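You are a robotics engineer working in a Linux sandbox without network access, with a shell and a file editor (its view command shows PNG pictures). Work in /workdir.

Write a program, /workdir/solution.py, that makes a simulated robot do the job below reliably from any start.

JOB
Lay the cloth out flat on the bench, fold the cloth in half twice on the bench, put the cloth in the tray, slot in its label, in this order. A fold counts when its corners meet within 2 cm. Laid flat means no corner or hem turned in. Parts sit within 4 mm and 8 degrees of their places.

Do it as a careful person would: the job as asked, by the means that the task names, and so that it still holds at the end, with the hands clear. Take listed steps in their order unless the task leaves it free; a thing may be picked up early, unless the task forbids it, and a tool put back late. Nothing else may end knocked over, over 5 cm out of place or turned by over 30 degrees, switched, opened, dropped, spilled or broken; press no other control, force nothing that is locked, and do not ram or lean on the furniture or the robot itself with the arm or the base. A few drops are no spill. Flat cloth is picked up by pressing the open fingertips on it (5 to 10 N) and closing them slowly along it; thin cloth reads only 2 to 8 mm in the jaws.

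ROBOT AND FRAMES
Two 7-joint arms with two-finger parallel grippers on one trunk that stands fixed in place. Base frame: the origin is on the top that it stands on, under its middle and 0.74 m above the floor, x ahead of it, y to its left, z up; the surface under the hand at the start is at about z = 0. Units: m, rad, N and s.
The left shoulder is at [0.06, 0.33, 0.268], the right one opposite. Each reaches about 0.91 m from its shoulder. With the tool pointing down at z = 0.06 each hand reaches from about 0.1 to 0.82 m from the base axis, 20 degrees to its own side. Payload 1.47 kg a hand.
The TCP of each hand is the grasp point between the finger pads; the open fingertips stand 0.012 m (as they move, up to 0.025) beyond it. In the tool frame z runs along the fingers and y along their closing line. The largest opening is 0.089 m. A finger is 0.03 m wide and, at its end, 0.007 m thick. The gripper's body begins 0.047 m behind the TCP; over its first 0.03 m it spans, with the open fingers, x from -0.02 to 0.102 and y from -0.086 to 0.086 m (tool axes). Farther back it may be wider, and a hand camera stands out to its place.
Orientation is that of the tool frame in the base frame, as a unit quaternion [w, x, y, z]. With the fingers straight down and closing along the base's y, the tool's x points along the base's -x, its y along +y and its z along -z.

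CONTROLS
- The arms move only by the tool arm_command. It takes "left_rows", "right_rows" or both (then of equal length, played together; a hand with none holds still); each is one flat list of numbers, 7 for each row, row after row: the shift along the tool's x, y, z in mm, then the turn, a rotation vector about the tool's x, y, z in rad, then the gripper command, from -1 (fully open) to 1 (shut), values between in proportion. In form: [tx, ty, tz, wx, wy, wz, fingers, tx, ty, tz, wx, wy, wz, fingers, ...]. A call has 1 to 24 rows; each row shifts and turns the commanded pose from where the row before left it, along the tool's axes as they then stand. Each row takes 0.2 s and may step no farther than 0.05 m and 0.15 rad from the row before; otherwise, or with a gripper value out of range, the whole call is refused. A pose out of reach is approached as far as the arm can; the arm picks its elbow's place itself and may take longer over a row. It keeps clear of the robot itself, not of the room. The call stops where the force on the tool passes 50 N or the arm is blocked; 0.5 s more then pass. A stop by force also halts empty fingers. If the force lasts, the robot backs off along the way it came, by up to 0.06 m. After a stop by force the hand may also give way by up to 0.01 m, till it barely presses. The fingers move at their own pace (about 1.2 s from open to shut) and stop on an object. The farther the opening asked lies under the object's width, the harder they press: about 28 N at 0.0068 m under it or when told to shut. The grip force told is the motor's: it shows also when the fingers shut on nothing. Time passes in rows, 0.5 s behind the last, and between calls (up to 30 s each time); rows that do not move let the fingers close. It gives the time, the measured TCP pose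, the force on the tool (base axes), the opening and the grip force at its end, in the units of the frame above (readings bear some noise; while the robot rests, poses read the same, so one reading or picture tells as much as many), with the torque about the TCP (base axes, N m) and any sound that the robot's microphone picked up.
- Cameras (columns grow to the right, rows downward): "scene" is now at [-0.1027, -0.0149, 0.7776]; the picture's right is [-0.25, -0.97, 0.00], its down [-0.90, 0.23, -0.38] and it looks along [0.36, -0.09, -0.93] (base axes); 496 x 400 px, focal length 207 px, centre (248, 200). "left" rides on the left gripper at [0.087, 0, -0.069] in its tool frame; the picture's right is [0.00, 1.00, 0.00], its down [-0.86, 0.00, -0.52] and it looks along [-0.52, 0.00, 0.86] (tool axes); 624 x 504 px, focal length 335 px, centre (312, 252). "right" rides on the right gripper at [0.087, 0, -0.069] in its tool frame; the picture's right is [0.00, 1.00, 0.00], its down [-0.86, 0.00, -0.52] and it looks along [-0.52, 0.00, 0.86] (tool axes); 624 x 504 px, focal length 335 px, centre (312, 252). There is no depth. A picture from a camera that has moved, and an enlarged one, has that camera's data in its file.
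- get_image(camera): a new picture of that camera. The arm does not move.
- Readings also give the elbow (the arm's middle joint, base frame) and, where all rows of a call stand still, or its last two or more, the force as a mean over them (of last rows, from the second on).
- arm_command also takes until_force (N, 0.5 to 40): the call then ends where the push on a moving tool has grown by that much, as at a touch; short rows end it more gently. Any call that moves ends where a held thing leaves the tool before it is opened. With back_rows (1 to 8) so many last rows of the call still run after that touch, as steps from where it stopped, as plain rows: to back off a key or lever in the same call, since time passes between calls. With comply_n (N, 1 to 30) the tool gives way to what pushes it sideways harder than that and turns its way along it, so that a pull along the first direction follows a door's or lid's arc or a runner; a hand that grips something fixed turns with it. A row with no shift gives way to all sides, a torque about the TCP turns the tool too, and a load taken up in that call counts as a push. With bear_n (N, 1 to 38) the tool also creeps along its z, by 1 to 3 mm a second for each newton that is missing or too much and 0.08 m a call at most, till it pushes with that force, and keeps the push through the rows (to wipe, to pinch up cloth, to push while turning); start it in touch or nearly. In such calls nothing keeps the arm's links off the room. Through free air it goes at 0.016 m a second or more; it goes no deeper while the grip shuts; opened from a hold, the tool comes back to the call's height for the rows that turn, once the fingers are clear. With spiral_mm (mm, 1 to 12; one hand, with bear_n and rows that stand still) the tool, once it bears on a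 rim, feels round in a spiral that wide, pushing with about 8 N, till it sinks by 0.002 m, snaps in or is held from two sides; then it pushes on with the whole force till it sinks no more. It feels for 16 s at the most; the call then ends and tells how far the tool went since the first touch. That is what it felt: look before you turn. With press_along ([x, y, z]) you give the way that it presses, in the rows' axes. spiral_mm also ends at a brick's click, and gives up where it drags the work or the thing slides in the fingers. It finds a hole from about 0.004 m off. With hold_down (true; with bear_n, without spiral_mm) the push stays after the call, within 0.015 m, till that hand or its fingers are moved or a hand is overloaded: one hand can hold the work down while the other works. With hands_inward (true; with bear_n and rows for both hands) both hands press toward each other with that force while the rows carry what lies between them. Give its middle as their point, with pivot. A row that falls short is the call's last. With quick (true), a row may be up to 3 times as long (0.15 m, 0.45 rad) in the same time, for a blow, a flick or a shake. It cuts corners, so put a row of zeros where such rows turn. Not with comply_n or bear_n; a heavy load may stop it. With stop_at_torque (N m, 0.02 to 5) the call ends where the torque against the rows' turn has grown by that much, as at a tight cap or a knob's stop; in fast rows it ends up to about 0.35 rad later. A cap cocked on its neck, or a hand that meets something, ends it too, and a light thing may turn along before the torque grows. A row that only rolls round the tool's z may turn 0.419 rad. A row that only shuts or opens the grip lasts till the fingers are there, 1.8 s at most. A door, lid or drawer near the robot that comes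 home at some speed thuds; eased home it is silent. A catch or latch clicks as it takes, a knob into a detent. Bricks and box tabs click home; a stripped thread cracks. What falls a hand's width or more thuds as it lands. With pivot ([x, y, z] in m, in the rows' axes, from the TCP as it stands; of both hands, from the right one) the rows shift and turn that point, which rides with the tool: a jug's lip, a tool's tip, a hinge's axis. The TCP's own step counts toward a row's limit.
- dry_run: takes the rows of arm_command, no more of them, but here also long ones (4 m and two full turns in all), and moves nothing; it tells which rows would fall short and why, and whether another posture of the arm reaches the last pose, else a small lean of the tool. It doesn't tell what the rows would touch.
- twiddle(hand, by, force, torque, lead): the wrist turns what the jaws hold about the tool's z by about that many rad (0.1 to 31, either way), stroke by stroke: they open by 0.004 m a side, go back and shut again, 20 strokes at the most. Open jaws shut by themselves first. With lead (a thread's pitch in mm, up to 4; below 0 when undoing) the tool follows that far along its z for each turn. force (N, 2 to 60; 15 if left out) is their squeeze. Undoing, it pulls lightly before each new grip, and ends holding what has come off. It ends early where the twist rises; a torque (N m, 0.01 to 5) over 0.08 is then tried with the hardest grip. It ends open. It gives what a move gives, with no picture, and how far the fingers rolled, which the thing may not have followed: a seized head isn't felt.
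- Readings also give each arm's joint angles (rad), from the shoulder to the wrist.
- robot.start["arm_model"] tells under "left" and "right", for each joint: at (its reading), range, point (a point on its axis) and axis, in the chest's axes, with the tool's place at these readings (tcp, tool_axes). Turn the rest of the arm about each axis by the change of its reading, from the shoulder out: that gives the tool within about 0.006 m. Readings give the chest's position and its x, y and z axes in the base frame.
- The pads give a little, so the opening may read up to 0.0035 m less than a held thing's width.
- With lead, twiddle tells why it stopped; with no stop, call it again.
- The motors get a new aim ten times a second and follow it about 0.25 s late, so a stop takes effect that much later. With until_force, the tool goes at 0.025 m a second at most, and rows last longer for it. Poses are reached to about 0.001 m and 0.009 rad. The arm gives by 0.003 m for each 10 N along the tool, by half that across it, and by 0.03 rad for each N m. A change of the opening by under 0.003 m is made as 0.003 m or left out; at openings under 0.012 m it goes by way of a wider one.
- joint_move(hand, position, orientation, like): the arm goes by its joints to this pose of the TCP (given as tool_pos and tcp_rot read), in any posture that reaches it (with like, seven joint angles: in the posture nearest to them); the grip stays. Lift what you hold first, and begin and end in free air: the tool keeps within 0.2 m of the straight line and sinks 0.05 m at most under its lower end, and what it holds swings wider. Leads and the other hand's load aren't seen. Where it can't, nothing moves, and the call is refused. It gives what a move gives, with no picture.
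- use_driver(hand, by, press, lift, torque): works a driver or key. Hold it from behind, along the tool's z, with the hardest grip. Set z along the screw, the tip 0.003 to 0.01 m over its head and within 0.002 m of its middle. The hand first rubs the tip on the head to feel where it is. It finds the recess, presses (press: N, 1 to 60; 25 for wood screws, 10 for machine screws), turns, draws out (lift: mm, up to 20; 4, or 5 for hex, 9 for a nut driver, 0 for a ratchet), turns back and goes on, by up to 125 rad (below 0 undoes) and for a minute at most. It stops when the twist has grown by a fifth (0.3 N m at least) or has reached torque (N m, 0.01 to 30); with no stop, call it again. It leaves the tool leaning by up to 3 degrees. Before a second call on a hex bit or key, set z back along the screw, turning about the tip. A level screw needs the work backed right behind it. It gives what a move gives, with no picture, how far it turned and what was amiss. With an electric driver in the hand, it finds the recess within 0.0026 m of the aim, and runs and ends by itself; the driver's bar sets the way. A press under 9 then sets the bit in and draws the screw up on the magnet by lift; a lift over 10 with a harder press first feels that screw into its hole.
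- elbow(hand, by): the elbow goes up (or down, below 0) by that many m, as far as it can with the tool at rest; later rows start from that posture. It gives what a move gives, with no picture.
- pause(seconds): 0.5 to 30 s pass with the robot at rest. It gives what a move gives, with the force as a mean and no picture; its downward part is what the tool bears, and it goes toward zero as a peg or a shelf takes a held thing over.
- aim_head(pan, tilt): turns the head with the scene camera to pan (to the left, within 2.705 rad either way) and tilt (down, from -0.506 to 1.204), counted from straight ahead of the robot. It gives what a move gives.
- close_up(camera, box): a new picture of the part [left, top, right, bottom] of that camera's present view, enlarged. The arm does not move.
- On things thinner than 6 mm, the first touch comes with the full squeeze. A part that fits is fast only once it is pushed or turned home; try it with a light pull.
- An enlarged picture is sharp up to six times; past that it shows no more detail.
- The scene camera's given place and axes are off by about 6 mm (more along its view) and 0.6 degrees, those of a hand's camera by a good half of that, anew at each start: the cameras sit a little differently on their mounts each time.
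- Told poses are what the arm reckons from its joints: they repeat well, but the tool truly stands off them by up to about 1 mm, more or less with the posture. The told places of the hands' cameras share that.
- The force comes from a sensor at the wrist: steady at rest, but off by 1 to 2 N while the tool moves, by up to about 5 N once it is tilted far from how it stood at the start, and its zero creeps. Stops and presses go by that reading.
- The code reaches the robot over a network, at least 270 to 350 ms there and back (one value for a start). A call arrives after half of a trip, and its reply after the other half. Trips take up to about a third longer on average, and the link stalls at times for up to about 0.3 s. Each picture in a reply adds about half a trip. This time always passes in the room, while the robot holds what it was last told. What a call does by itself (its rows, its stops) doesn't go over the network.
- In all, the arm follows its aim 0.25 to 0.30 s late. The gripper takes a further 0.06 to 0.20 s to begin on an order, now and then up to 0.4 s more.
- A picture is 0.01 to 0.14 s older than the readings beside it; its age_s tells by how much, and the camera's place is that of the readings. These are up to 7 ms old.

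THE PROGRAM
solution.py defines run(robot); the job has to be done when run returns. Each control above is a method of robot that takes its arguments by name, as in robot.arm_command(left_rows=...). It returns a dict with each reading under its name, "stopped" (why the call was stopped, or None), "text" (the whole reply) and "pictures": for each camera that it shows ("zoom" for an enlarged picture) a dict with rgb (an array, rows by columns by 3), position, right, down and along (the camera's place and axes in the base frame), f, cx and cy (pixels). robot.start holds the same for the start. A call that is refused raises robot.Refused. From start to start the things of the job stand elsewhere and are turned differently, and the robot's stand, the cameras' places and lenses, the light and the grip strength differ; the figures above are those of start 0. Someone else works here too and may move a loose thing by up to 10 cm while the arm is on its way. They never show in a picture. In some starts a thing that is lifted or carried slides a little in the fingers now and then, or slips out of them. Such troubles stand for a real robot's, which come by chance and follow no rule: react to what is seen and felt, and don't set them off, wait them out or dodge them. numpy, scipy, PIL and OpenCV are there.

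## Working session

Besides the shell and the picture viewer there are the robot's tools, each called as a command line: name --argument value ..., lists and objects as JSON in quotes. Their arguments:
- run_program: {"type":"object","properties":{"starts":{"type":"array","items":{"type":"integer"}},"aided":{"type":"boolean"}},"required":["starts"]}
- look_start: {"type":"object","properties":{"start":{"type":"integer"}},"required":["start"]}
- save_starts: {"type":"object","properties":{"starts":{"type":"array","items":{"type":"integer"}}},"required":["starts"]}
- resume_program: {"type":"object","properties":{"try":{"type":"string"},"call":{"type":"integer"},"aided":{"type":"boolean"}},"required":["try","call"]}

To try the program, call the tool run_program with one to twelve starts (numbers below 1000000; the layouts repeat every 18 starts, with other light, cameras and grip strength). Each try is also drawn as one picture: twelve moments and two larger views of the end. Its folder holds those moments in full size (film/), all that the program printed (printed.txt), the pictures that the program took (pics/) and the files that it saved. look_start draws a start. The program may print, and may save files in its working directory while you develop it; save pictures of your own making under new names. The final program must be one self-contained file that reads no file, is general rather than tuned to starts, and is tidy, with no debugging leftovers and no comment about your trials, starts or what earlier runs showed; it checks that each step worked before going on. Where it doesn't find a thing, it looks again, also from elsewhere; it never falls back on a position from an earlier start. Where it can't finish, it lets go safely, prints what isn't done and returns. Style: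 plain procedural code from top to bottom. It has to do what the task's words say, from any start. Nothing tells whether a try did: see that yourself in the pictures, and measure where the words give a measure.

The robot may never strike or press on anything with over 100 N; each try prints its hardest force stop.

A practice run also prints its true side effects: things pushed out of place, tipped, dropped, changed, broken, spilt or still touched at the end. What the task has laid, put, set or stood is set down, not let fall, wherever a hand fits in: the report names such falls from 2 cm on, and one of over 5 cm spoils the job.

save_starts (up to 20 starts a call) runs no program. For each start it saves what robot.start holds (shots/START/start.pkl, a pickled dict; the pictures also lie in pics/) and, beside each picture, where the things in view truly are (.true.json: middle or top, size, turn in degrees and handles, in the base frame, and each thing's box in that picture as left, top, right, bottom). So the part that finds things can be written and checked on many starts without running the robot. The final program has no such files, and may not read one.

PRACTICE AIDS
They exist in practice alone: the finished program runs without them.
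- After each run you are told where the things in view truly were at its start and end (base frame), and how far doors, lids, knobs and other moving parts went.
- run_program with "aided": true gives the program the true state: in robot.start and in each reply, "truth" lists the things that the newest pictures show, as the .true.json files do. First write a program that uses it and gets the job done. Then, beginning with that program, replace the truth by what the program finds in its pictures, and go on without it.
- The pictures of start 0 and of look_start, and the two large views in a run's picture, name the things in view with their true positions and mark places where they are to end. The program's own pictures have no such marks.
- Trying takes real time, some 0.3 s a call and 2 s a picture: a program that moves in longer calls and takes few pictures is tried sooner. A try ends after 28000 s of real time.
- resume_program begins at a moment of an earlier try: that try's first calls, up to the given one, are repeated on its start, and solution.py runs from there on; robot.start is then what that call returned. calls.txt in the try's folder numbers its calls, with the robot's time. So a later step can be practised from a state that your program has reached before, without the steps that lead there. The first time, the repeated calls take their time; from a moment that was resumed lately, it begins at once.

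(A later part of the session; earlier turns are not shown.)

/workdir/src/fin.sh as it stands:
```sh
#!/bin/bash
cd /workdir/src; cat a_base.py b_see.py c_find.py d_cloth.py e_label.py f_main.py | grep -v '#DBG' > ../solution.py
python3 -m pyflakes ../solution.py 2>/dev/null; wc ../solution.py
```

```bash
cd /workdir/src; cat b_see.py c_find.py
```

```text
# ---------------------------------------------------------------- pictures

def prepare(picture, camera):
    """A picture with its colours as floats and its camera's axes as the columns of a matrix."""
    return {"camera": camera, "rgb": np.asarray(picture["rgb"], np.float32), "f": picture["f"],
            "centre": np.array([picture["cx"], picture["cy"]], float), "eye": np.array(picture["position"], float),
            "frame": np.array([picture["right"], picture["down"], picture["along"]], float).T}


def snap(camera):
    view = prepare(call("get_image", camera=camera)["pictures"][camera], camera)
    if camera in BOTH and width(camera) > OPEN - 0.0005 and state["misfit"][camera] > 0.35:
        calibrate(view)
    return view


def mounted(view):
    """Place and axes of a view's camera, with what is known of its mount's error."""
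    error = state["mount"][view["camera"]]
    return view["eye"] + view["frame"] @ error[:3], view["frame"] @ Rotation.from_rotvec(error[3:]).as_matrix()


def project(view, points):
    eye, frame = mounted(view)
    local = (np.asarray(points, float) - eye) @ frame
    return view["centre"] + view["f"] * local[..., :2] / np.maximum(local[..., 2:], 1e-3)


def on_plane(view, pixels, z):
    eye, frame = mounted(view)
    slope = (np.asarray(pixels, float) - view["centre"]) / view["f"]
    ray = slope @ frame[:, :2].T + frame[:, 2]
    return (eye + ray * (z - eye[2]) / np.minimum(ray[..., 2:], -1e-3))[..., :2]


def sample(image, pixels):
    return ndimage.map_coordinates(image, [pixels[..., 1], pixels[..., 0]], order=1, mode="nearest")


def calibrate(view):
    """Find how a hand's camera truly sits on its mount, from the outline of the open fingers."""
    hand = view["camera"]
    grey = cv2.GaussianBlur(cv2.resize(view["rgb"][..., 0], None, fx=3, fy=3, interpolation=cv2.INTER_CUBIC), (0, 0), 1.5)
    window, white = np.ones((19, 19), np.uint8), np.percentile(grey, 80)
    light, dark = cv2.dilate(grey, window), cv2.erode(grey, window)
    finger = np.where((light > 0.4 * white) & (dark < 0.3 * white), grey < (light + dark) / 2, grey < 0.3 * white)
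    inside, outside = (cv2.distanceTransform(m.astype(np.uint8), cv2.DIST_L2, 0) for m in (finger, ~finger))
    distance = cv2.GaussianBlur(np.where(finger, 0.5 - inside, outside - 0.5), (0, 0), 0.8)
    edges = np.concatenate([np.linspace(*edge) for edge in FINGER_EDGES]) / 1000
    edges = np.r_[edges, edges * [1, -1, 1]]
    in_tool = dict(view, eye=CAMERA_PLACE, frame=CAMERA_AXES)
    spread, before = np.array([0.004] * 3 + [0.002, 0.003, 0.006]), state["mount"][hand]

    def miss(error):
        state["mount"][hand] = error
        return np.r_[sample(distance, 3 * project(in_tool, edges) + 1), 0.75 * error / spread]

    fit = least_squares(miss, before, x_scale=spread, loss="soft_l1")
    misfit = float(np.sqrt(np.mean(fit.fun[:-6] ** 2)))
    state["mount"][hand] = fit.x if misfit < state["misfit"][hand] else before
    state["misfit"][hand] = min(misfit, state["misfit"][hand])
    dbg("calibrate", hand, (fit.x * 1000).round(1), "%.2f" % misfit)  #DBG


def tint(view, other):
    """How much redder each pixel is than the pale bench: log of red over green (1) or over blue (2)."""
    colour = cv2.GaussianBlur(view["rgb"], (0, 0), 0.7) + 4
    ratio = np.log(colour[..., 0] / colour[..., other])
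    return ratio - np.median(ratio[colour[..., 1] >= np.percentile(colour[..., 1], 75)])


def rims(mask):
    return [rim[:, 0] for rim in cv2.findContours(mask.astype(np.uint8), cv2.RETR_EXTERNAL, cv2.CHAIN_APPROX_NONE)[0]]


def is_whole(view, rim):
    return rim.min() > 2 and (rim.max(0) < np.array(view["rgb"].shape[1::-1]) - 3).all()


def cloth_outline(view, z=0.002, level=0.52):
    """Outline of the cloth at height z, and whether the picture holds all of it; None if there is none."""
    red = tint(view, 1)
    pixels = np.dstack(np.indices(red.shape)[::-1])
    red[np.linalg.norm(on_plane(view, pixels, z), axis=2) > ROOM] = 0
    count, labels = cv2.connectedComponents((red > level).astype(np.uint8))
    votes = np.bincount(labels[red > 0.68], minlength=count)
    if votes.max() < 40 or area(on_plane(view, rims(labels == votes.argmax())[0], z)) < 0.004:
        return None, False
    rim = np.concatenate(rims((votes > 0.2 * votes.max())[labels]))
    return on_plane(view, rim, z), is_whole(view, rim)


def corner(outline, u, v):
    """The corner of an outline that points along u + v."""
    a, b = outline @ u, outline @ v
    tip = np.argmax(a + b)
    near = np.hypot(a - a[tip], b - b[tip]) < 0.018
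    return a[near].max() * u + b[near].max() * v


def corners(outline, ahead=0.0):
    """Far right, far left, near left and near right corner, with far about the heading `ahead`."""
    angle = cv2.minAreaRect((outline * 1000).astype(np.float32))[2]
    u, v = axes(ahead + wrap(angle - ahead, 90))
    return np.array([corner(outline, u * s, v * t) for s, t in ((1, -1), (1, 1), (-1, 1), (-1, -1))])


def sides(quad):
    """Lengths of the far, left, near and right side."""
    return np.linalg.norm(np.roll(quad, -1, 0) - quad, axis=1)


def centre(outline):
    return (outline.min(0) + outline.max(0)) / 2


def area(outline):
    return cv2.contourArea((outline * 1000).astype(np.float32)) / 1e6


def off_outline(view, rim, boxes, spot):
    """Distance in pixels of each point of a rim from the outline of boxes that stand at (x, y, heading)."""
    u, v = axes(spot[2])
    gaps = []
    for along, across, heights in boxes:
        tips = project(view, [at(spot[:2] + a * u + b * v, z) for a in along for b in across for z in heights])
        planes = ConvexHull(tips).equations
        gaps.append((rim @ planes[:, :2].T + planes[:, 2]).max(1))
    return np.min(gaps, 0) + 0.5


def find_wooden(view, boxes, turns, near=(0.4, 0.0), within=0.7):
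    """Where a wooden thing of this shape stands in a view, as (x, y, heading); None if it is not seen."""
    along, across, heights = boxes[0]
    size, best = np.sort([np.ptp(along), np.ptp(across)]), (0.55, None)
    bridge = np.ones((2 * int(0.005 * view["f"] / view["eye"][2]) + 1,) * 2, np.uint8)
    brown = tint(view, 2)
    masks = [cv2.morphologyEx((brown > level).astype(np.uint8), cv2.MORPH_CLOSE, bridge) for level in (0.18, 0.25, 0.35, 0.45)]
    for rim in [rim for mask in masks for rim in rims(mask)]:
        middle, extent, angle = cv2.minAreaRect((on_plane(view, rim, heights[1]) * 1000).astype(np.float32))
        middle, unlike = np.divide(middle, 1000), np.abs(np.sort(extent) / 1000 - 1.1 * size) > 0.12 * size + 0.008
        if unlike.any() or not is_whole(view, rim) or np.linalg.norm(middle - near) > within:
            continue
        for quarter in range(turns):
            guess = [*middle, angle + 90 * quarter]
            fit = least_squares(lambda spot: off_outline(view, rim, boxes, spot), guess, loss="cauchy",
                                x_scale=[0.001, 0.001, 1.0])
            score = np.mean(np.abs(fit.fun) < 1.2 + 0.0006 * view["f"] / view["eye"][2])
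            if score > best[0]:
                best = score, fit.x
    dbg("find", view["camera"], len(boxes), "%.2f" % best[0], best[1])  #DBG
    return best[1]


def find_card(view, near):
    """The bright top edge of the card in its stand, as (x, y, heading); None if it is not seen."""
    stand = find_wooden(view, STAND, 2, near, 0.15)
    if stand is None:
        return None
    u, v = axes(stand[2])
    across, along = np.arange(-0.008, 0.008, 0.0003), np.arange(-0.055, 0.055, 0.0003)
    light = sample(view["rgb"][..., 2], project(view, [[at(stand[:2] + a * u + b * v, CARD_TOP) for b in along] for a in across]))
    row = light.mean(1).argmax()
    line = light[max(row - 5, 0):row + 6].max(0)
    dim, bright = np.percentile(line, [10, 70])
    ends = along[line >= (dim + bright) / 2][[0, -1]]
    dbg("card edge %.1f %.2f" % (np.ptp(ends) * 1000, bright / dim))  #DBG
    if abs(np.ptp(ends) - CARD) > 0.005 or bright < 1.3 * dim:
        return None
    return np.r_[stand[:2] + across[row] * u + ends.mean() * v, wrap(stand[2], 180)]


def ink(view):
    """How much darker each pixel is than pale paper close about it."""
    size = 2 * int(0.002 * view["f"] / view["eye"][2]) + 3
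    colour = cv2.GaussianBlur(view["rgb"], (0, 0), size / 12)
    paper = cv2.morphologyEx(colour, cv2.MORPH_CLOSE, np.ones((size, size), np.uint8)) + 4
    return (1 - (colour[..., 1] + 4) / paper[..., 1]) * (paper[..., 1] > 0.7 * paper[..., 0]) * (paper[..., 1] > 35)


def print_sized(view, rim):
    """Whether a rim has about the size of the border that is printed on the label."""
    short, long = np.sort(cv2.minAreaRect((on_plane(view, rim, 0.02) * 1000).astype(np.float32))[1])
    return 60 < long < 110 and 6 < short < 45


def off_border(view, rim, spot):
    """Distance in mm of a rim from the inside of the label's printed border, at (x, y, z, heading, pitch, roll)."""
    eye, frame = mounted(view)
    turn = Rotation.from_euler("ZXY", spot[3:], degrees=True).as_matrix()
    rays, source = np.c_[(rim - view["centre"]) / view["f"], np.ones(len(rim))] @ frame.T @ turn, (eye - spot[:3]) @ turn
    beyond = np.abs(source - rays * source[2] / rays[:, 2:])[:, :2] - BORDER + 0.002
    return 1000 * (np.linalg.norm(np.maximum(beyond, 0), axis=1) + np.minimum(beyond.max(1), 0) - 0.002)


def foot_shows(view, head, turn):
    """How well the edges in a picture fit a foot below the label's head."""
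    def contrast(inner, outer):
        pixels = project(view, head + np.array([np.linspace(*inner, 15), np.linspace(*outer, 15)]) / 1000 @ turn.T[:2])
        return np.mean([np.median(np.abs(np.diff(np.log(sample(view["rgb"][..., k], pixels) + 4), axis=0))) for k in range(3)])

    return np.median([contrast(((-28, -36), (28, -36)), ((-28, -39), (28, -39)))] + [
        contrast(((30.5 * s, -19), (30.5 * s, -34)), ((33.5 * s, -19), (33.5 * s, -34))) for s in (1, -1)]) - contrast(
        ((-28, -14.2), (28, -14.2)), ((-28, -17), (28, -17)))


def read_label(view):
    """The middle of the label's head and its axes (along, up, out), from an enlarged picture; or None."""
    best = 0.3, None
    for level in (0.15, 0.25):
        found, nesting = cv2.findContours((ink(view) > level).astype(np.uint8), cv2.RETR_CCOMP, cv2.CHAIN_APPROX_NONE)
        for rim in [r[::3, 0] for k, r in enumerate(found) if nesting[0, k, 3] >= 0 and print_sized(view, r[:, 0])]:
            middle, extent, angle = cv2.minAreaRect((on_plane(view, rim, 0.02) * 1000).astype(np.float32))
            for pitch in (-60, -20, 20, 60):
                guess = [*np.divide(middle, 1000), 0.02, angle + 90 * (extent[0] < extent[1]), pitch, 0.0]
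                fit = least_squares(lambda spot: off_border(view, rim, spot), guess, loss="cauchy", f_scale=0.3,
                                    x_scale=[0.001] * 3 + [1.0] * 3)
                if np.abs(fit.fun).mean() < best[0] and -0.01 < fit.x[2] < 0.1:
                    best = np.abs(fit.fun).mean(), fit.x
    if best[1] is None:
        return None
    head, turn = best[1][:3], Rotation.from_euler("ZXY", best[1][3:], degrees=True).as_matrix()
    dbg("label %.2f" % best[0], mm(head), best[1][3:].round(), np.round([foot_shows(view, head, turn * [s, s, 1]) for s in (1, -1)], 2))  #DBG
    return head, max((turn, turn * [-1, -1, 1]), key=lambda way: foot_shows(view, head, way))


def find_label(hand):
    """Look closely where a hand's view looks most like print. Gives the label's head and axes, or None."""
    view = snap(hand)
    density, box = cv2.GaussianBlur(np.clip(ink(view), 0.05, 0.25), (0, 0), 11)[:400], np.array([220, 180])
    for _ in range(3):
        peak = cv2.minMaxLoc(density)[3]
        start = np.clip(peak - box // 2, 0, view["rgb"].shape[1::-1] - box - 1)
        zoom = call("close_up", camera=hand, box=[*start.tolist(), *(start + box).tolist()])["pictures"]["zoom"]
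        label = read_label(prepare(zoom, hand))
        if label is not None:
            return label
        cv2.circle(density, peak, 45, 0.0, -1)
    return None


def overlook(hand, point, z, side=0.0):
    """A pose at height z, within easy reach, from which the hand's camera has this point in free view."""
    base = shoulder(hand)[:2]
    out = point[:2] + axes(side)[0] * (0.42 * z - 0.058) - base
    return at(base + unit(out) * np.clip(np.linalg.norm(out), 0.33, 0.62), z), down(side)


# ---------------------------------------------------------------- finding things

def park_left():
    """The left hand waits over the tray, out of the right hand's way."""
    move({"left": (*overlook("left", state["tray"][:2] + [0.03, 0], 0.25), OPEN)})


def find_tray(guesses):
    """Look down on the tray from the left hand, over each guess in turn and then over the places around."""
    around = [guesses[0] + shift for shift in ([0.0, 0.1], [0.0, -0.1], [-0.1, 0.0], [0.1, 0.0])]
    for point in guesses + around:
        swing_to("left", *overlook("left", point + [0.03, 0], 0.25))
        tray = find_wooden(snap("left"), TRAY, 4)
        if tray is not None:
            state["tray"] = tray
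            return
    raise Trouble("the tray was not found")


def see_cloth(guess, z=0.33):
    """The whole outline of the cloth, seen from the right hand, which looks around if it has to."""
    others = [guess + shift for shift in ([0, -0.2], [0.15, 0], [-0.15, -0.3], [0, 0.2])]
    for _ in range(8):
        move({"right": (*overlook("right", guess, z), OPEN)})
        outline, whole = cloth_outline(snap("right"))
        if outline is None:
            guess, z = others.pop(0) if others else guess, 0.33
        elif whole and np.linalg.norm(centre(outline) - guess) < 0.06:
            dbg("seen", mm(corners(outline)), mm(sides(corners(outline))), "%.4f" % area(outline))  #DBG
            return outline
        else:
            guess, z = centre(outline), z if whole else min(z + 0.05, 0.38)
    raise Trouble("the cloth was not found")


def look_round():
    """Find the tray and the cloth, beginning with what the first pictures show. Gives the cloth's outline."""
    views = {camera: prepare(picture, camera) for camera, picture in state["robot"].start["pictures"].items()}
    tray = find_wooden(views["scene"], TRAY, 4)
    find_tray(([] if tray is None else [tray[:2]]) + [pose("left")[0][:2]])
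    seen = [cloth_outline(views[camera])[0] for camera in ("scene", "right")]
    guess = centre(np.concatenate([outline for outline in seen if outline is not None] or [[pose("right")[0][:2]]]))
    swing_to("right", *overlook("right", guess, 0.33))
    return see_cloth(guess)
```

```bash
cd /workdir/src; cat d_cloth.py
```

```text
# ---------------------------------------------------------------- handling cloth

def work_place():
    """The middle of the free bench beside the tray, where both hands reach."""
    return np.array([0.39, min(state["tray"][1] - 0.32, 0.0)])


def pair(middle, z, ahead, half, side=0.0, lean=0.0, tilt=0.0):
    """Both hands abreast, facing the heading `ahead`, their cameras turned outward by `side` degrees."""
    return {h: (at(middle + SIDE[h] * half * axes(ahead)[1], z), down(ahead + SIDE[h] * side, outward, SIDE[h] * tilt))
            for h, outward in zip(BOTH, np.broadcast_to(lean, 2))}


def with_jaws(stop, opening):
    return {hand: (*goal, opening) for hand, goal in stop.items()}


def half_apart():
    return np.linalg.norm((pose("left")[0] - pose("right")[0])[:2]) / 2


def tension():
    """How hard the cloth draws the two hands together."""
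    pull = np.subtract(state["now"]["right_wrist_force"], state["now"]["left_wrist_force"]) / 2
    return pull @ unit(pose("left")[0] - pose("right")[0])


def twist(hand):
    """Torque about the fingers' breadth, which tells how unevenly the two fingertips bear."""
    return np.dot(state["now"][hand + "_moment"], pose(hand)[1][:, 0])


def press(hands, opening, force, tries):
    """Set the hands on the cloth, and rock them till all fingertips bear alike."""
    free = {hand: twist(hand) for hand in hands}
    for hand in hands:
        touch(hand, 0.0)
    rock = dict.fromkeys(hands, 0.0)
    for _ in range(tries):
        play({h: [(pose(h)[0], pose(h)[1] @ Rotation.from_rotvec([rock[h], 0, 0]).as_matrix(), opening)] * 3
              for h in hands}, bear_n=force)
        uneven = {hand: (twist(hand) - free[hand]) / (force * opening / 2) for hand in hands}
        dbg("uneven", np.round(list(uneven.values()), 2))  #DBG
        rock = {hand: 0.009 * np.clip(share, -1, 1) * (abs(share) > 0.25) for hand, share in uneven.items()}
        if max(map(abs, uneven.values())) < 0.35:
            break


def pinch(hands, opening, force=7, tries=1, back=(0.0, 0.0, 0.0)):
    """Press the hands on the cloth and close them along it. With `back`, the finger on that side stays put."""
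    press(hands, opening, force, tries)
    steps = list(np.linspace(opening, 0.012, 2 + int(opening / 0.015))) + [0.0] * 3
    play({h: [(pose(h)[0] + np.multiply(back, opening - max(w, 0.008)) / 2, pose(h)[1], w) for w in steps]
          for h in hands}, bear_n=force)
    if max(map(width, hands)) > 0.014:
        dbg("STALL", width("left"), width("right"))  #DBG
        play({h: [(*pose(h), 0.0)] * 8 for h in hands}, bear_n=5)
    if not all(map(holds, hands)):
        raise Trouble("the cloth was not gripped")


def see_from(hand, z=0.002):
    """What a hand sees of the cloth's outline from where it stands."""
    outline = cloth_outline(snap(hand), z)[0]
    if outline is None:
        raise Trouble("the cloth was not where it had been seen")
    return outline


def reach(outline, origin, way, beside=0.015):
    """How far an outline extends along a ray."""
    local = outline - origin
    return (local[np.abs(local @ [way[1], -way[0]]) < beside] @ way).max(initial=-CLOTH)


def has_size(outline, length, breadth, slack):
    """Whether an outline is a full rectangle of about this size."""
    quad = corners(outline)
    lengths = np.sort(sides(quad))
    return (np.abs(lengths - [breadth, breadth, length, length]).max() < slack
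            and area(outline) > 0.85 * lengths[:2].mean() * lengths[2:].mean())


def is_flat(outline):
    return area(outline) > 0.96 * CLOTH ** 2 and sides(corners(outline)).min() > 0.955 * CLOTH


def is_strip(outline):
    return has_size(outline, CLOTH + 0.012, CLOTH / 2 + 0.006, 0.022)


def is_packet(outline):
    return has_size(outline, CLOTH / 2 + 0.011, CLOTH / 2 + 0.005, 0.02)


# ---------------------------------------------------------------- laying flat

def draw_open(outline):
    """Press on the edge that lies open and draw the cloth along by it, which pulls its pleats out."""
    quad = corners(outline)
    edge = heading(quad[1] - quad[2])
    grip = (quad[1] + quad[2]) / 2 - 0.025 * axes(edge)[1]
    move({"right": (at(grip, 0.12), down(-30), 0.0)}, {"right": (at(grip, 0.055), down(-30))})
    touch("right", 0.0)
    x, y = work_place()
    drag("right", [([x + 0.02, grip[1] + 0.04], -edge / 2), ([x + 0.03, grip[1] + 0.14], -edge), ([x, y + 0.12], -edge)])
    rise(["right"], 0.10)
    return see_cloth(work_place())


def far_corners(ahead):
    """Each hand looks at the far corner of the cloth on its side. Gives their middle, distance and heading."""
    u, v = axes(ahead)
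    left, right = (corner(see_from(hand), u, SIDE[hand] * v) for hand in BOTH)
    dbg("far corners", mm(right), mm(left))  #DBG
    return (left + right) / 2, np.linalg.norm(left - right), heading(left - right) - 90


def hang(outline):
    """Pinch up the two far corners and hold the cloth taut between them. Gives where the hands stand."""
    quad = corners(outline)
    middle, length, ahead = quad[:2].mean(0), sides(quad)[0], heading(quad[1] - quad[0]) - 90
    above = pair(middle - 0.005 * axes(ahead)[0], 0.09, ahead, length / 2 - 0.024)
    move({"right": (above["right"][0] + [0, 0, 0.03], above["right"][1], 0.03)})
    move(with_jaws(above, 0.03))
    found, length, ahead = far_corners(ahead)
    if np.linalg.norm(found - middle) > 0.02:
        raise Trouble("the cloth was not where it had been seen")
    move(pair(found - 0.005 * axes(ahead)[0], 0.036, ahead, length / 2 - 0.024), step=0.02)
    pinch(BOTH, 0.03)
    middle, half = (pose("left")[0] + pose("right")[0])[:2] / 2, half_apart() + 0.0015
    top = work_place() + [0.07, 0.0]
    turned = -58 * top[1]
    move(pair(middle, 0.06, ahead, half), pair(top, 0.32, turned, half), step=0.025)
    dpull("lifted")  #DBG
    for _ in range(8):
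        if not all(map(holds, BOTH)):
            raise Trouble("a corner of the cloth slipped out")
        if tension() > 1.5:
            break
        half += 0.0015
        move(pair(top, 0.32, turned, half))
        dpull("widened")  #DBG
    return top, turned, half


def set_corners_down(middle, ahead, half):
    """Press the held corners down and open the hands outward, which smooths the corners out."""
    v = at(axes(ahead)[1], 0)
    move(pair(middle, 0.029, ahead, half - 0.004), step=0.005)
    play({h: [(*pose(h), 0.0)] * 4 for h in BOTH}, bear_n=3)
    play({h: [(pose(h)[0] + SIDE[h] * 0.011 * k * v, pose(h)[1], 0.03 * k) for k in (0.25, 0.5, 0.75, 1)]
          for h in BOTH}, bear_n=3)
    rise(BOTH, 0.08, 0.015)
    park_left()


def spread(outline):
    """Hang the cloth by two corners, so that it falls open, and lay it down at full length."""
    top, ahead, half = hang(outline)
    u = axes(ahead)[0]
    move(*[pair(top + forth * u, z, ahead, half)
           for forth, z in ((-0.15, 0.32), (-0.15, 0.28), (-0.03, 0.13), (0.05, 0.06), (0.085, 0.036))], step=0.02)
    set_corners_down(top + 0.085 * u, ahead, half)
    return see_cloth(work_place())


def lay_flat(outline):
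    return draw_open(outline) if centre(outline)[1] < work_place()[1] - 0.12 else spread(outline)


# ---------------------------------------------------------------- folding

def first_fold(outline):
    """Hang the cloth by two corners, lay its lower half down, and bring the corners onto the other two."""
    top, turned, half = hang(outline)
    u = axes(turned)[0]
    move(*[pair(top - back * u, z, turned, half) for back, z in ((0.02, 0.29), (0.185, 0.135), (0.165, 0.105))], step=0.015)
    for short in (0.07, 0.03, 0.0):
        middle, _, ahead = far_corners(turned)
        u, v = axes(ahead)
        middle = middle - (short + 0.005) * u - 0.004 * v
        move(pair(middle, TIPS + max(0.01, 0.004 + 0.7 * short), ahead, half), step=0.012)
    dpull("over")  #DBG
    set_corners_down(middle, ahead, half)
    return see_cloth(middle - 0.07 * u, 0.28)


def turn_strip(outline):
    """Press on the middle of the folded strip and turn it till it points ahead."""
    quad = corners(outline)
    middle, ahead = quad.mean(0), heading(quad[1] - quad[0]) - 90
    move({"right": (at(middle, 0.10), down(ahead), 0.07)}, {"right": (at(middle, 0.04), down(ahead))})
    touch("right", -0.005)
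    goal = work_place() + [0.02, 0.06]
    drag("right", [(middle + [0.02, 0], 90 - ahead), (goal, 90 - ahead)], 0.015)
    rise(["right"], 0.10)
    return see_cloth(goal, 0.28)


def grip_middle(outline, shift):
    """Pinch up a ridge across the middle of the strip. Gives where the hands stand."""
    quad = corners(outline)
    middle, ahead = quad.mean(0), heading(quad[1] - quad[2])
    u, v = axes(ahead)
    move({"right": (*pair(middle, 0.115, ahead, 0.085, 90, 12)["right"], 0.06)})
    move(with_jaws(pair(middle, 0.115, ahead, 0.055, 90, 12), 0.06))
    left, right = see_from("left", 0.003), see_from("right", 0.005)
    far, near = corner(left, u, v), corner(left, -u, v)
    origin = (far + near) / 2
    if np.linalg.norm(origin - quad[1:3].mean(0)) > 0.025:
        raise Trouble("the cloth was not where it had been seen")
    u, v = axes(heading(far - near))
    ends = (origin + (reach(left, origin, v) - 0.022) * v + (shift - 0.0005) * u,
            origin - (reach(right, origin, -v) - 0.016) * v + (shift + 0.0025) * u)
    middle, half, ahead = np.mean(ends, 0), np.linalg.norm(ends[0] - ends[1]) / 2, heading(ends[0] - ends[1]) - 90
    move(*[with_jaws(pair(middle, z, ahead, half, 90, (4, 11)), 0.056) for z in (0.07, 0.042)], step=0.02)
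    pinch(BOTH, 0.056, 12, 4)
    half = half_apart() - 0.001
    ws = [[mm(width(h)) for h in BOTH]]  #DBG
    for _ in range(2):
        if max(map(width, BOTH)) > PROPPED:
            play({h: [(*pose(h), 0.022 * (width(h) > PROPPED))] * 4 + [(*pose(h), 0.0)] * 6 for h in BOTH}, bear_n=12)
            ws.append([mm(width(h)) for h in BOTH])  #DBG
    say("ridge", ws)  #DBG
    return middle, ahead, half


def smooth_ridge(hands):
    """Open the hands as they press, which lays the ridge between the fingers flat again."""
    play({h: [(*pose(h), w) for w in np.linspace(0.0, 0.066, 8)] for h in hands}, bear_n=10)
    set_jaws(hands, 0.066)
    rise(hands, 0.115, 0.015)


def second_fold(outline):
    """Lift the strip by its middle, so that its ends hang together, and lay it down."""
    for shift in (0.0, -0.002, 0.002):
        middle, ahead, half = grip_middle(outline, shift)
        if max(map(width, BOTH)) < PROPPED or shift > 0:
            break
        smooth_ridge(BOTH)
    move(*[pair(middle, z, ahead, half, 90, (4, 11)) for z in (0.05, 0.185)], step=0.015)
    local("hang", axes(ahead)[0])  #DBG
    if not all(map(holds, BOTH)):
        raise Trouble("the cloth slipped out")
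    u, tilt = axes(LANDING)[0], 42
    end = np.array([0.41, min(state["tray"][1] - 0.27, -0.10)])
    way, turn = end - 0.16 * u - middle, LANDING - ahead
    move(*[pair(middle + way * share, 0.185 - 0.01 * share, ahead + turn * share, half, 90, (8, 14), tilt * part)
           for share, part in ((0.2, 0.6), (0.6, 1.0), (1.0, 1.0))], step=0.015)
    move(*[pair(end - short * u, z, LANDING, half, 90, (8, 14), tilt)
           for short, z in ((0.145, 0.135), (0.06, 0.09), (0.022, 0.06), (0.0, 0.044))], step=0.012)
    play({h: [(*pose(h), 0.016)] * 3 for h in BOTH})
    move(*[pair(end + 0.025 * u, z, LANDING, half, 90, (8, 14), tilt) for z in (0.063, 0.14)], step=0.015)
    swing_to("left", *overlook("left", state["tray"][:2] + [0.03, 0], 0.25))
    swing_to("right", *overlook("right", end - 0.065 * u, 0.25))
    return see_cloth(end - 0.065 * u, 0.25)


# ---------------------------------------------------------------- into the tray

def trailing(tips, z, way, tilt):
    """The left hand over a place for its tips, its jaws closing along the heading `way`, its wrist tilted that way."""
    return {"left": (at(tips + TIPS * np.sin(np.radians(tilt)) * axes(way)[0], z), down(way - 90, 0, -tilt))}


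def fold_edge(outline):
    """The middle of the packet's folded edge, and the heading that this edge faces."""
    quad = corners(outline, LANDING)
    dbg("packet", mm(sides(quad)), "%.4f" % area(outline))  #DBG
    ahead = heading(quad[1] - quad[0]) - 90
    u = axes(ahead)[0]
    origin = quad[:2].mean(0) - 0.05 * u
    return origin + reach(outline, origin, u) * u, ahead


def put_in_tray(outline):
    """Scoop the packet up by its fold, and draw it over the rim with its end trailing."""
    seen, ahead = fold_edge(outline)
    move({"right": overlook("right", work_place() - [0.0, 0.22], 0.28)})
    park_left()
    find_tray([state["tray"][:2]])
    move(with_jaws(trailing(seen - 0.045 * axes(ahead)[0], 0.15, ahead, 0), OPEN))
    edge, ahead = fold_edge(see_from("left", 0.006))
    if np.linalg.norm(edge - seen) > 0.025:
        raise Trouble("the cloth was not where it had been seen")
    u = axes(ahead)[0]
    spot = edge - 0.001 * u
    move(*[with_jaws(trailing(spot, z, ahead, 3.5), 0.03) for z in (0.07, 0.05)], step=0.02)
    pinch(["left"], 0.03, 12, 3, at(-u, 0))
    local("scoop %.1f" % (1000 * width("left")), u)  #DBG
    facing = 90 + wrap(state["tray"][2], 90)
    move(trailing(spot - 0.02 * u, 0.05, ahead, 0),
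         *[trailing(state["tray"][:2] + forth * axes(facing)[0], z, facing, tilt) for forth, z, tilt in (
             (-0.17, 0.135, -10), (-0.03, 0.145, -15), (-0.015, 0.12, -15), (0.04, 0.08, -5), (0.067, 0.05, 0))], step=0.012)
    set_jaws(["left"], 0.026)
    rise(["left"], 0.12, 0.012)
    park_left()
    local("in tray", axes(facing)[0])  #DBG


def is_in_tray():
    """Whether the left hand sees the folded cloth lie within the tray's walls."""
    outline = cloth_outline(snap("left"), 0.02, 0.62)[0]
    if outline is None:
        return False
    offsets = (corners(outline) - state["tray"][:2]) @ np.transpose(axes(state["tray"][2]))
    dbg("in tray?", mm(offsets), mm(sides(corners(outline))), "%.4f" % area(outline))  #DBG
    return np.abs(offsets).max() < 0.11
```

```bash
cd /workdir/src; cat e_label.py f_main.py dbg.py t_begin.py t_drop.py t_lab0.py t_pick.py
```

```text
# ---------------------------------------------------------------- the label

def card_grip(across):
    """Jaws that close along this heading. Close by the shoulder, the wrist leans away to leave the elbow room."""
    holder = state["tray"][:2] - 0.11 * axes(state["tray"][2])[0] - shoulder("left")[:2]
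    return down(wrap(across, 180) - 90, -np.sign(holder[1]) * np.clip(200 * (0.36 - np.linalg.norm(holder)), 0, 25))


def see_card():
    """The card in its stand behind the tray; None if the stand is empty. The tray is found anew as well."""
    for shift in ([0, 0], [0.01, -0.03]):
        u = axes(state["tray"][2])[0]
        near = state["tray"][:2] + 0.17 * u + shift
        swing_to("left", at(near - 0.082 * u, 0.25), down(state["tray"][2]))
        set_jaws(["left"], OPEN)
        view = snap("left")
        card, tray = find_card(view, near), find_wooden(view, TRAY, 4)
        if tray is not None:
            state["tray"] = tray
        if card is not None:
            return card
    return None


def draw_label(card):
    """Grip the card in its stand. Gives where the middle of its foot is in the tool's frame."""
    turn = card_grip(card[2])
    grip = at(card, CARD_TOP + 0.002) - 0.018 * at(turn[:2, 2], 0)
    dbg("card", mm(card[:2]), "%.1f" % card[2], "tray", mm(state["tray"][:2]), "%.1f" % wrap(state["tray"][2]))  #DBG
    move({"left": (at(grip, 0.12), turn, 0.03)})
    move({"left": (grip, turn)}, step=0.015)
    set_jaws(["left"], 0.0)
    if not holds("left"):
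        raise Trouble("the label was not gripped")
    dcard("gripped")  #DBG
    return pose("left")[1].T @ (at(card, 0.009) - pose("left")[0])


def see_label(hand, places):
    """Look for the label over each place in turn. Gives its head and axes."""
    for place in places:
        swing_to(hand, *overlook(hand, place, 0.22))
        set_jaws([hand], OPEN)
        label = find_label(hand)
        if label is not None:
            dlabel(label)  #DBG
            return label
    raise Trouble("the label was not found")


def grip_edges(hand, head, along):
    """Lift a lying card by the two short edges of its head; `along` is the way of the tool's y."""
    up = unit([0, 0, 1] - along[2] * along)
    turn = np.array([np.cross(up, along), along, -up]).T
    swing_to(hand, head + 0.14 * up, turn)
    move({hand: (head + 0.04 * up, turn, OPEN)}, step=0.02)
    felt = play(route([{hand: (head - 0.004 * up, turn)}], 0.003), until_force=3)
    dbg("edges", felt, mm(pose(hand)[0] - head))  #DBG
    closing = [(*pose(hand), opening) for opening in np.repeat([0.086, 0.083, 0.08, 0.077, 0.077], 2)]
    play({hand: closing}, **({"bear_n": 2} if felt else {}))
    if not holds(hand):
        raise Trouble("the label was not gripped")
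    rise([hand], 0.14, 0.01)


def pass_label():
    """The left hand takes the card from the right one by its faces. Gives where its foot is in the left tool's frame."""
    meeting, right = at(work_place() + [0.02, 0.1], 0.2), down(-90, 45)
    left = np.array([-right[:, 1], -right[:, 2], right[:, 0]]).T
    grip = meeting + 0.015 * right[:, 2] - 0.016 * left[:, 2]
    swing_to("right", meeting, right)
    swing_to("left", grip - 0.085 * left[:, 2], left)
    set_jaws(["left"], 0.02)
    move({"left": (grip, left)}, step=0.01)
    set_jaws(["left"], 0.0)
    if not holds("left"):
        raise Trouble("the label was not handed over")
    set_jaws(["right"], OPEN)
    move({"right": (meeting - 0.08 * right[:, 2], right)}, step=0.015)
    dcard("passed")  #DBG
    swing_to("right", *overlook("right", work_place() - [0.0, 0.22], 0.28))
    swing_to("left", at(state["tray"][:2] - [0.0, 0.02], 0.2), card_grip(state["tray"][2]))
    return np.array([0.0, 0.0, 0.016 + FOOT])


def regain_label(head, turn):
    """Lay a fallen card on the free bench, and take it from there by way of the right hand."""
    place, along = work_place() + [0.0, 0.03], turn[:, 0] * np.sign(turn[:2, 0] @ [1, 1])
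    swing_to("right", *overlook("right", work_place() - [0.0, 0.22], 0.28))
    grip_edges("left", head, -along)
    swing_to("left", at(place, 0.14), down(-90))
    move({"left": (at(place, 0.08), down(-90))}, step=0.02)
    touch("left", -0.014)
    set_jaws(["left"], OPEN)
    rise(["left"], 0.14)
    swing_to("left", *overlook("left", state["tray"][:2] + [0.03, 0], 0.25))
    head, turn = see_label("right", [place, place - [0.0, 0.1], place + [0.08, 0.0]])
    grip_edges("right", at(head, 0.002), -at(unit(turn[:2, 0]), 0))
    return pass_label()


def feel(foot, across, along):
    """Lower the card by the tray's holder till it meets something. Gives the height of its foot there."""
    u, v = axes(state["tray"][2])
    turn, point = card_grip(state["tray"][2]), state["tray"][:2] + (across - 0.1086) * u + along * v
    here = pose("left")[0] + pose("left")[1] @ foot
    clear = 0.071 if np.linalg.norm(here[:2] - point) < 0.02 else 0.095
    rise(["left"], clear - (pose("left")[1] @ foot)[2], 0.01)
    move({"left": (at(point, clear) - turn @ foot, turn)}, step=0.02)
    play(route([{"left": (at(point, 0.033) - turn @ foot, turn)}], 0.003), until_force=4)
    height = (pose("left")[0] + pose("left")[1] @ foot)[2]
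    dcard("feel %s h %.1f" % (mm([across, along]), height * 1000))  #DBG
    if not holds("left"):
        raise Trouble("the label slipped out")
    return height


def what_is_under(foot, across, along):
    height = feel(foot, across, along)
    return next((part for part, level in HOLDER.items() if abs(height - level) < 0.0025), None)


def seat_label(foot):
    """Feel for the holder's back plate, then for its slot and the slot's ends. Gives whether the card went home."""
    across = -0.0025
    part = what_is_under(foot, across, 0.0)
    while part == "end" and across > -0.008:
        across -= 0.002
        part = what_is_under(foot, across, 0.0)
    for along in [0.0] + [0.0013 * k * side for k in range(1, 6) for side in (-1, 1)]:
        if part == "end":
            part = what_is_under(foot, across, along)
        while part == "back" and across < 0.006:
            across += 0.001
            part = what_is_under(foot, across, along)
    return part == "floor"


def slot_label(foot):
    """Carry the card to its slot. If it has slid in the fingers, find its foot anew on the tray's side wall."""
    for _ in range(4):
        if seat_label(foot):
            set_jaws(["left"], 0.02)
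            rise(["left"], 0.14, 0.015)
            return
        foot = foot + pose("left")[1].T @ [0, 0, RIM - feel(foot, 0.04, -0.108)]
    raise Trouble("the label did not go into its slot")


def is_seated(head, turn):
    """Whether a label that is seen with this head and these axes stands in the tray's holder."""
    seat = at(state["tray"][:2] - 0.1086 * axes(state["tray"][2])[0], HOLDER["floor"] + FOOT)
    dbg("seated?", mm(head - seat), turn[2].round(2))  #DBG
    return np.linalg.norm(head - seat) < 0.008 and abs(turn[2, 2]) < 0.3


# ---------------------------------------------------------------- the job

def let_go():
    """Set down whatever the hands hold, open them, and lift them clear."""
    hands = [hand for hand in BOTH if holds(hand)]
    if hands:
        play(route([{h: (at(pose(h)[0], TIPS), pose(h)[1]) for h in hands}], 0.005), until_force=3)
    for hand in BOTH:
        set_jaws([hand], max(width(hand), 0.03))
    play(route([{h: (at(pose(h)[0], max(pose(h)[0][2], 0.16)), pose(h)[1]) for h in BOTH}], 0.015))


def next_step(outline, done):
    """Take the cloth one step further from the shape that it has. Gives its new outline; None once it is in the tray."""
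    if is_flat(outline):
        done[:] = STEPS[:1]
        dbgt("flat")  #DBG
        return first_fold(outline)
    if done and is_strip(outline):
        done[:] = STEPS[:2]
        strip("strip")  #DBG
        lengths = sides(corners(outline))
        return turn_strip(outline) if lengths[0] > lengths[1] else second_fold(outline)
    if len(done) >= 2 and is_packet(outline):
        done[:] = STEPS[:3]
        local("packet", axes(LANDING)[0], "right")  #DBG
        put_in_tray(outline)
        return None if is_in_tray() else see_cloth(work_place())
    dbgt("not flat"); say("not flat", mm(sides(corners(outline))), "%.4f" % area(outline))  #DBG
    if T("STRICT", 1) and len(done): raise KeyError("odd shape")  #DBG
    done.clear()
    return lay_flat(outline)


def do_cloth(done):
    outline = look_round()
    for _ in range(12):
        try:
            outline = next_step(outline, done)
        except Trouble as trouble:
            print("Trying again: %s." % trouble)
            let_go()
            find_tray([state["tray"][:2]])
            swing_to("right", *overlook("right", centre(outline), 0.33))
            outline = see_cloth(centre(outline))
        if outline is None:
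            done[:] = STEPS[:4]
            return
    raise Trouble("the cloth did not take the shape that it should")


def do_label(done):
    for _ in range(8):
        try:
            card = see_card()
            if card is not None:
                slot_label(draw_label(card))
                continue
            tray = state["tray"][:2]
            label = see_label("left", [tray + shift for shift in ([-0.02, 0], [0.19, -0.03], [0, -0.27], [0.17, 0.08], [0.15, -0.2])])
            if is_seated(*label):
                dcard("end")  #DBG
                done[:] = STEPS
                return
            slot_label(regain_label(*label))
        except Trouble as trouble:
            print("Trying again: %s." % trouble)
            dcard("trouble")  #DBG
            let_go()
    raise Trouble("the label could not be slotted in")


def begin(robot):
    state.update(robot=robot, now=dict(robot.start), opening={h: robot.start[h + "_grip_width"] for h in BOTH},
                 mount={camera: np.zeros(6) for camera in ("left", "right", "scene")}, misfit=dict.fromkeys(BOTH, 1.5))


def run(robot):
    begin(robot)
    done = []
    try:
        do_cloth(done)
        do_label(done)
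    except (Trouble, robot.Refused) as trouble:
        let_go()
        print("Gave up: %s. Not done: %s." % (trouble, "; ".join(STEPS[len(done):])))


def dbg(*a):
    np.set_printoptions(precision=4, suppress=True, linewidth=200)
    with open("log.txt", "a") as f: print("[%.0f]" % state["now"]["time"], *a, file=f)
def say(*a):
    dbg(*a); print(*a)
def truth(name="cloth"):
    t = state["now"].get("truth")
    if not t: return None
    for x in (t["things"] if isinstance(t, dict) else t):
        if x["name"] == name: return x
def mm(a):
    return (np.array(a) * 1000).round().astype(int).tolist()
def dbgt(tag):
    c = truth()
    if c:
        C = np.array(c["own_corners"]); D = np.linalg.norm(C[:, None] - C[None], axis=2)
        others = [(mm(t["centre"]), t["yaw"]) for t in state["now"]["truth"] if t["name"] in ("tray", "label card") and "centre" in t]
        if others != state.get("others", others): dbg("OTHERS", state["others"], "->", others)
        state["others"] = others
        dbg("  TRUE", tag, "open %.2f top %.3f" % (c["lies_open"], c["top_z"]), mm(C), "sides", mm(sides(C)), "max %.0f" % (D.max() * 1000))
def dzoom(hand, view, point, w):
    u, v = project(view, point); h = w * 0.7
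    H, W = view["rgb"].shape[:2]
    u = np.clip(u, w / 2 + 1, W - 1 - w / 2); v = np.clip(v, h / 2 + 1, H - 1 - h / 2)
    return prepare(call("close_up", camera=hand, box=[int(u - w / 2), int(v - h / 2), int(u + w / 2), int(v + h / 2)])["pictures"]["zoom"], hand)
def dhand(tag, hands=BOTH):
    n = state["now"]
    for h in hands: dbg("  ", tag, h, n[h + "_tool_pos"], "F", n[h + "_wrist_force"], "w", n[h + "_grip_width"], "q", n[h + "_joint angles"])
def rel(tag):
    C = np.array(truth()["own_corners"]); D = np.linalg.norm(C[:, None] - C[None], axis=2)
    say("%-10s" % tag, "mean", mm(C.mean(0)), "rel", mm(C - C.mean(0)), "pairs %.0f %.0f max %.0f top %.0f" % (D[0, 3] * 1000, D[1, 2] * 1000, D.max() * 1000, truth()["top_z"] * 1000))
def dpull(tag):
    l, r = pose("left")[0], pose("right")[0]; d = unit(l - r); n = state["now"]
    dbg("   %s apart %.1f pull %.1f %.1f w %.1f %.1f z %.0f %.0f" % (tag, np.linalg.norm(l - r) * 1000, -np.dot(n["left_wrist_force"], d), np.dot(n["right_wrist_force"], d), width("left") * 1000, width("right") * 1000, l[2] * 1000, r[2] * 1000))
def strip(tag):
    if not truth(): return
    C = np.array(truth()["own_corners"]); v = unit((C[1] + C[2] - C[0] - C[3])[:2]); u = np.array([v[1], -v[0]])
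    e = lambda a, b: mm([(C[a] - C[b])[:2] @ u, (C[a] - C[b])[:2] @ v])
    say("%-10s" % tag, "top-bottom (ahead, left): right", e(0, 3), "left", e(1, 2), "len", mm(sides(C)[[0, 2]]), "top %.0f" % (truth()["top_z"] * 1000))
_call = call
def call(control, **args):
    reply = _call(control, **args)
    if state.get("trace") is not None and control == "arm_command":
        o, u, v = state["trace"]; out = []
        for h in BOTH:
            p, r = pose(h); n = state["now"]
            out.append("%s u %.1f v %.1f z %.1f roll %.0f yaw %.0f Fu %.1f Fv %.1f Fz %.1f w %.1f" % (h[0], (p[:2] - o) @ u * 1000, (p[:2] - o) @ v * 1000, p[2] * 1000, r[:2, 2] @ u * 1000, r[:2, 0] @ u * 1000,
                       np.dot(n[h + "_wrist_force"][:2], u), np.dot(n[h + "_wrist_force"][:2], v), n[h + "_wrist_force"][2], width(h) * 1000))
        dbg(" | ".join(out))
    return reply
def dry(*stops):
    rows = {}
    for hand in stops[0]:
        place, turn = pose(hand); rows[hand + "_rows"] = []
        for stop in stops:
            p, r = stop[hand][:2]
            rows[hand + "_rows"] += [*(turn.T @ (p - place) * 1000), *Rotation.from_matrix(turn.T @ r).as_rotvec(), float(np.clip(1 - 2 * state["opening"][hand] / OPEN, -1, 1))]
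            place, turn = p, r
    return state["robot"].dry_run(**{k: [float(x) for x in r] for k, r in rows.items()})["text"]
def local(tag, u, cam="left"):
    if not state["robot"].start.get("truth"): return
    if cam != "right": snap(cam)
    if not truth(): return say(tag, "cloth not in view")
    C = np.array(truth()["own_corners"]); D = np.linalg.norm(C[:, None] - C[None], axis=2); R = C - C.mean(0)
    say("%-8s" % tag, "along", mm(R[:, :2] @ u), "lat", mm(R[:, :2] @ [-u[1], u[0]]), "z", mm(R[:, 2]), "rot %.0f max %.0f top %.0f" % ((R[0] - R[1] + R[3] - R[2])[:2] @ [-u[1], u[0]] * 500, D.max() * 1000, truth()["top_z"] * 1000))
def T(name, default):
    return globals().get("PAR", {}).get(name, default)
def dcard(tag):
    n = state["now"]; p, r = pose("left")
    if state["robot"].start.get("truth"): snap("left")
    c = truth("label card")
    dbg(tag, "w %.1f" % (width("left") * 1000), "tcp", (p * 1000).round(1), "elbow", mm(n["left_elbow"]), "" if not c else ("card", mm(c["centre"]), "in tool", mm(r.T @ (c["centre"] - p)), c["yaw"], c["tilt"], mm(c["foot_top_z"])))
    if c and tag == "end": say("card", mm(c["centre"]), c["yaw"], c["tilt"])
def dlabel(label):
    c = truth("label card")
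    if c: dbg("label err", mm(label[0] - 0.011 * label[1][:, 1] - c["centre"]), "yaw %.0f/%.0f" % (heading(label[1][:, 0]), c["yaw"]), "tilt %.0f/%.0f" % (np.degrees(np.arccos(label[1][2, 2])), c["tilt"]))


def resume(robot):
    begin(robot)
    for h in BOTH:
        if robot.start[h + "_finger_force"] > 2: state["opening"][h] = 0.0
    y = 0.41 if truth("bench")["top"][1] > 0 else 0.01
    state["tray"] = np.array([0.38, y, 0.0])

def tquad():
    return np.array(truth()["own_corners"])[:, :2]

def run(robot):
    begin(robot)
    tray = find_wooden(prepare(robot.start["pictures"]["scene"], "scene"), TRAY, 4)
    find_tray([tray[:2]])
    rng = np.random.default_rng(int(abs(robot.start["left_tool_pos"][0]) * 1e4) + int(robot.start["pictures"]["left"]["rgb"].sum()) % 1000)
    try:
        foot = draw_label(see_card())
        rise(["left"], rng.uniform(0.095, 0.15), 0.01)
        if rng.random() < 0.4:
            rise(["left"], 0.15, 0.01); p, r = pose("left"); move({"left": (p + rng.uniform(0.1, 1) * np.array([-0.28, 0.04, 0]), r)}, step=0.02)
        p, r = pose("left"); play({"left": [(p + [0, 0, 0.01 * k], r, 0.012) for k in (1, 2, 3, 4)]})
    except Trouble as t: print(t)
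    let_go(); snap("left"); print("fell", truth("label card"))
    try: do_label([])
    except Trouble as t: print(t)

def run(robot):
    begin(robot)
    tray = find_wooden(prepare(robot.start["pictures"]["scene"], "scene"), TRAY, 4)
    find_tray([tray[:2]])
    for _ in range(3):
        try:
            slot_label(); return
        except Trouble as t:
            print(t); dcard("trouble"); let_go()
            if truth("label card") and truth("label card")["tilt"] < 80: return

def edge_pick(hand, head, foot_way, floor):
    turn = down(foot_way)
    swing_to(hand, at(head, 0.14), turn)
    move({hand: (at(head, floor + 0.03), turn, OPEN)}, step=0.02)
    touch(hand, floor - 0.014)
    dbg("touched", mm(pose(hand)[0]), state["now"][hand + "_wrist_force"])
    play({hand: [(*pose(hand), w) for w in (0.089, 0.086, 0.086, 0.083, 0.083, 0.080, 0.080, 0.077, 0.077, 0.077, 0.077)]}, bear_n=2)
    n = state["now"]; dbg("closed", mm(pose(hand)[0]), width(hand), n[hand + "_finger_force"], n[hand + "_wrist_force"])
    rise([hand], 0.09, 0.01); snap(hand); c = truth("label card")
    say("lifted", hand, "%.1f" % (width(hand) * 1000), n[hand + "_finger_force"], mm(c["centre"] - pose(hand)[0]), c["yaw"], c["tilt"])

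def run(robot):
    resume(robot)
    move({"left": (*overlook("left", np.array([0.59, -0.03]), 0.2), OPEN)}); v = snap("left"); dzoom("left", v, [0.58, -0.03, 0.01], 200)
    c = truth("label card"); print(c)
    edge_pick("left", np.array([0.591, -0.03]), 179, 0.0)
    spot = work_place() + [0.0, 0.03]
    swing_to("right", *overlook("right", work_place() - [0.0, 0.25], 0.28))
    swing_to("left", at(spot, 0.1), down(-90))
    move({"left": (at(spot, 0.045), down(-90))}); touch("left", -0.014); set_jaws(["left"], OPEN); rise(["left"], 0.2)
    swing_to("left", *overlook("left", state["tray"][:2] + [0.03, 0], 0.25))
    swing_to("right", *overlook("right", spot, 0.2)); v = snap("right"); c = truth("label card"); print(c); dzoom("right", v, c["centre"], 200)
    edge_pick("right", np.array(c["centre"][:2]) + [0, 0.012], -90, 0.0)
    meet = at(work_place() + [0.02, 0.1], 0.2)
    swing_to("right", meet, down(-90, 45))
    h = unit([0, 1, 1]); n = unit([0, -1, 1]); middle = meet - 0.015 * n
    turn = np.array([[1, 0, 0], np.cross(-h, [1, 0, 0]), -h], float).T
    swing_to("left", middle + 0.1 * h, turn)
    set_jaws(["left"], 0.02); snap("left"); snap("right"); snap("scene")
    print(dry({"left": (middle + 0.016 * h, turn)}))
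    move({"left": (middle + 0.016 * h, turn)}, step=0.01); snap("left"); snap("right")
    set_jaws(["left"], 0.0); dcard("both"); print(state["now"]["left_wrist_force"], state["now"]["right_wrist_force"])
    set_jaws(["right"], OPEN); move({"right": (meet + 0.08 * n, down(-90, 45))}, step=0.015); dcard("taken")
```

```bash
cd /workdir/src; ./fin.sh; cat ../dev/last.sh ../dev/lab.sh; ls /workdir | head -30
```

```text
 1011  5807 45360 ../solution.py
#!/bin/bash
D=${D:-$(ls -d /workdir/runs/* | tail -1)}
grep -vE "calibrate|touch|  pinch (left|right)|swing|find " $D/log.txt | cut -c1-${1:-170}
for d in runs/$1*; do echo $d; grep -E "gripped|feel|trouble|STOP|end w" $d/log.txt | sed -E "s/tcp \[[^]]*\] elbow \[[^]]*\]//; s/'card', //; s/'in tool', /T/" | cut -c1-130; done
__pycache__
bak
dev
pics
runs
shots
solution.py
src
start0
```

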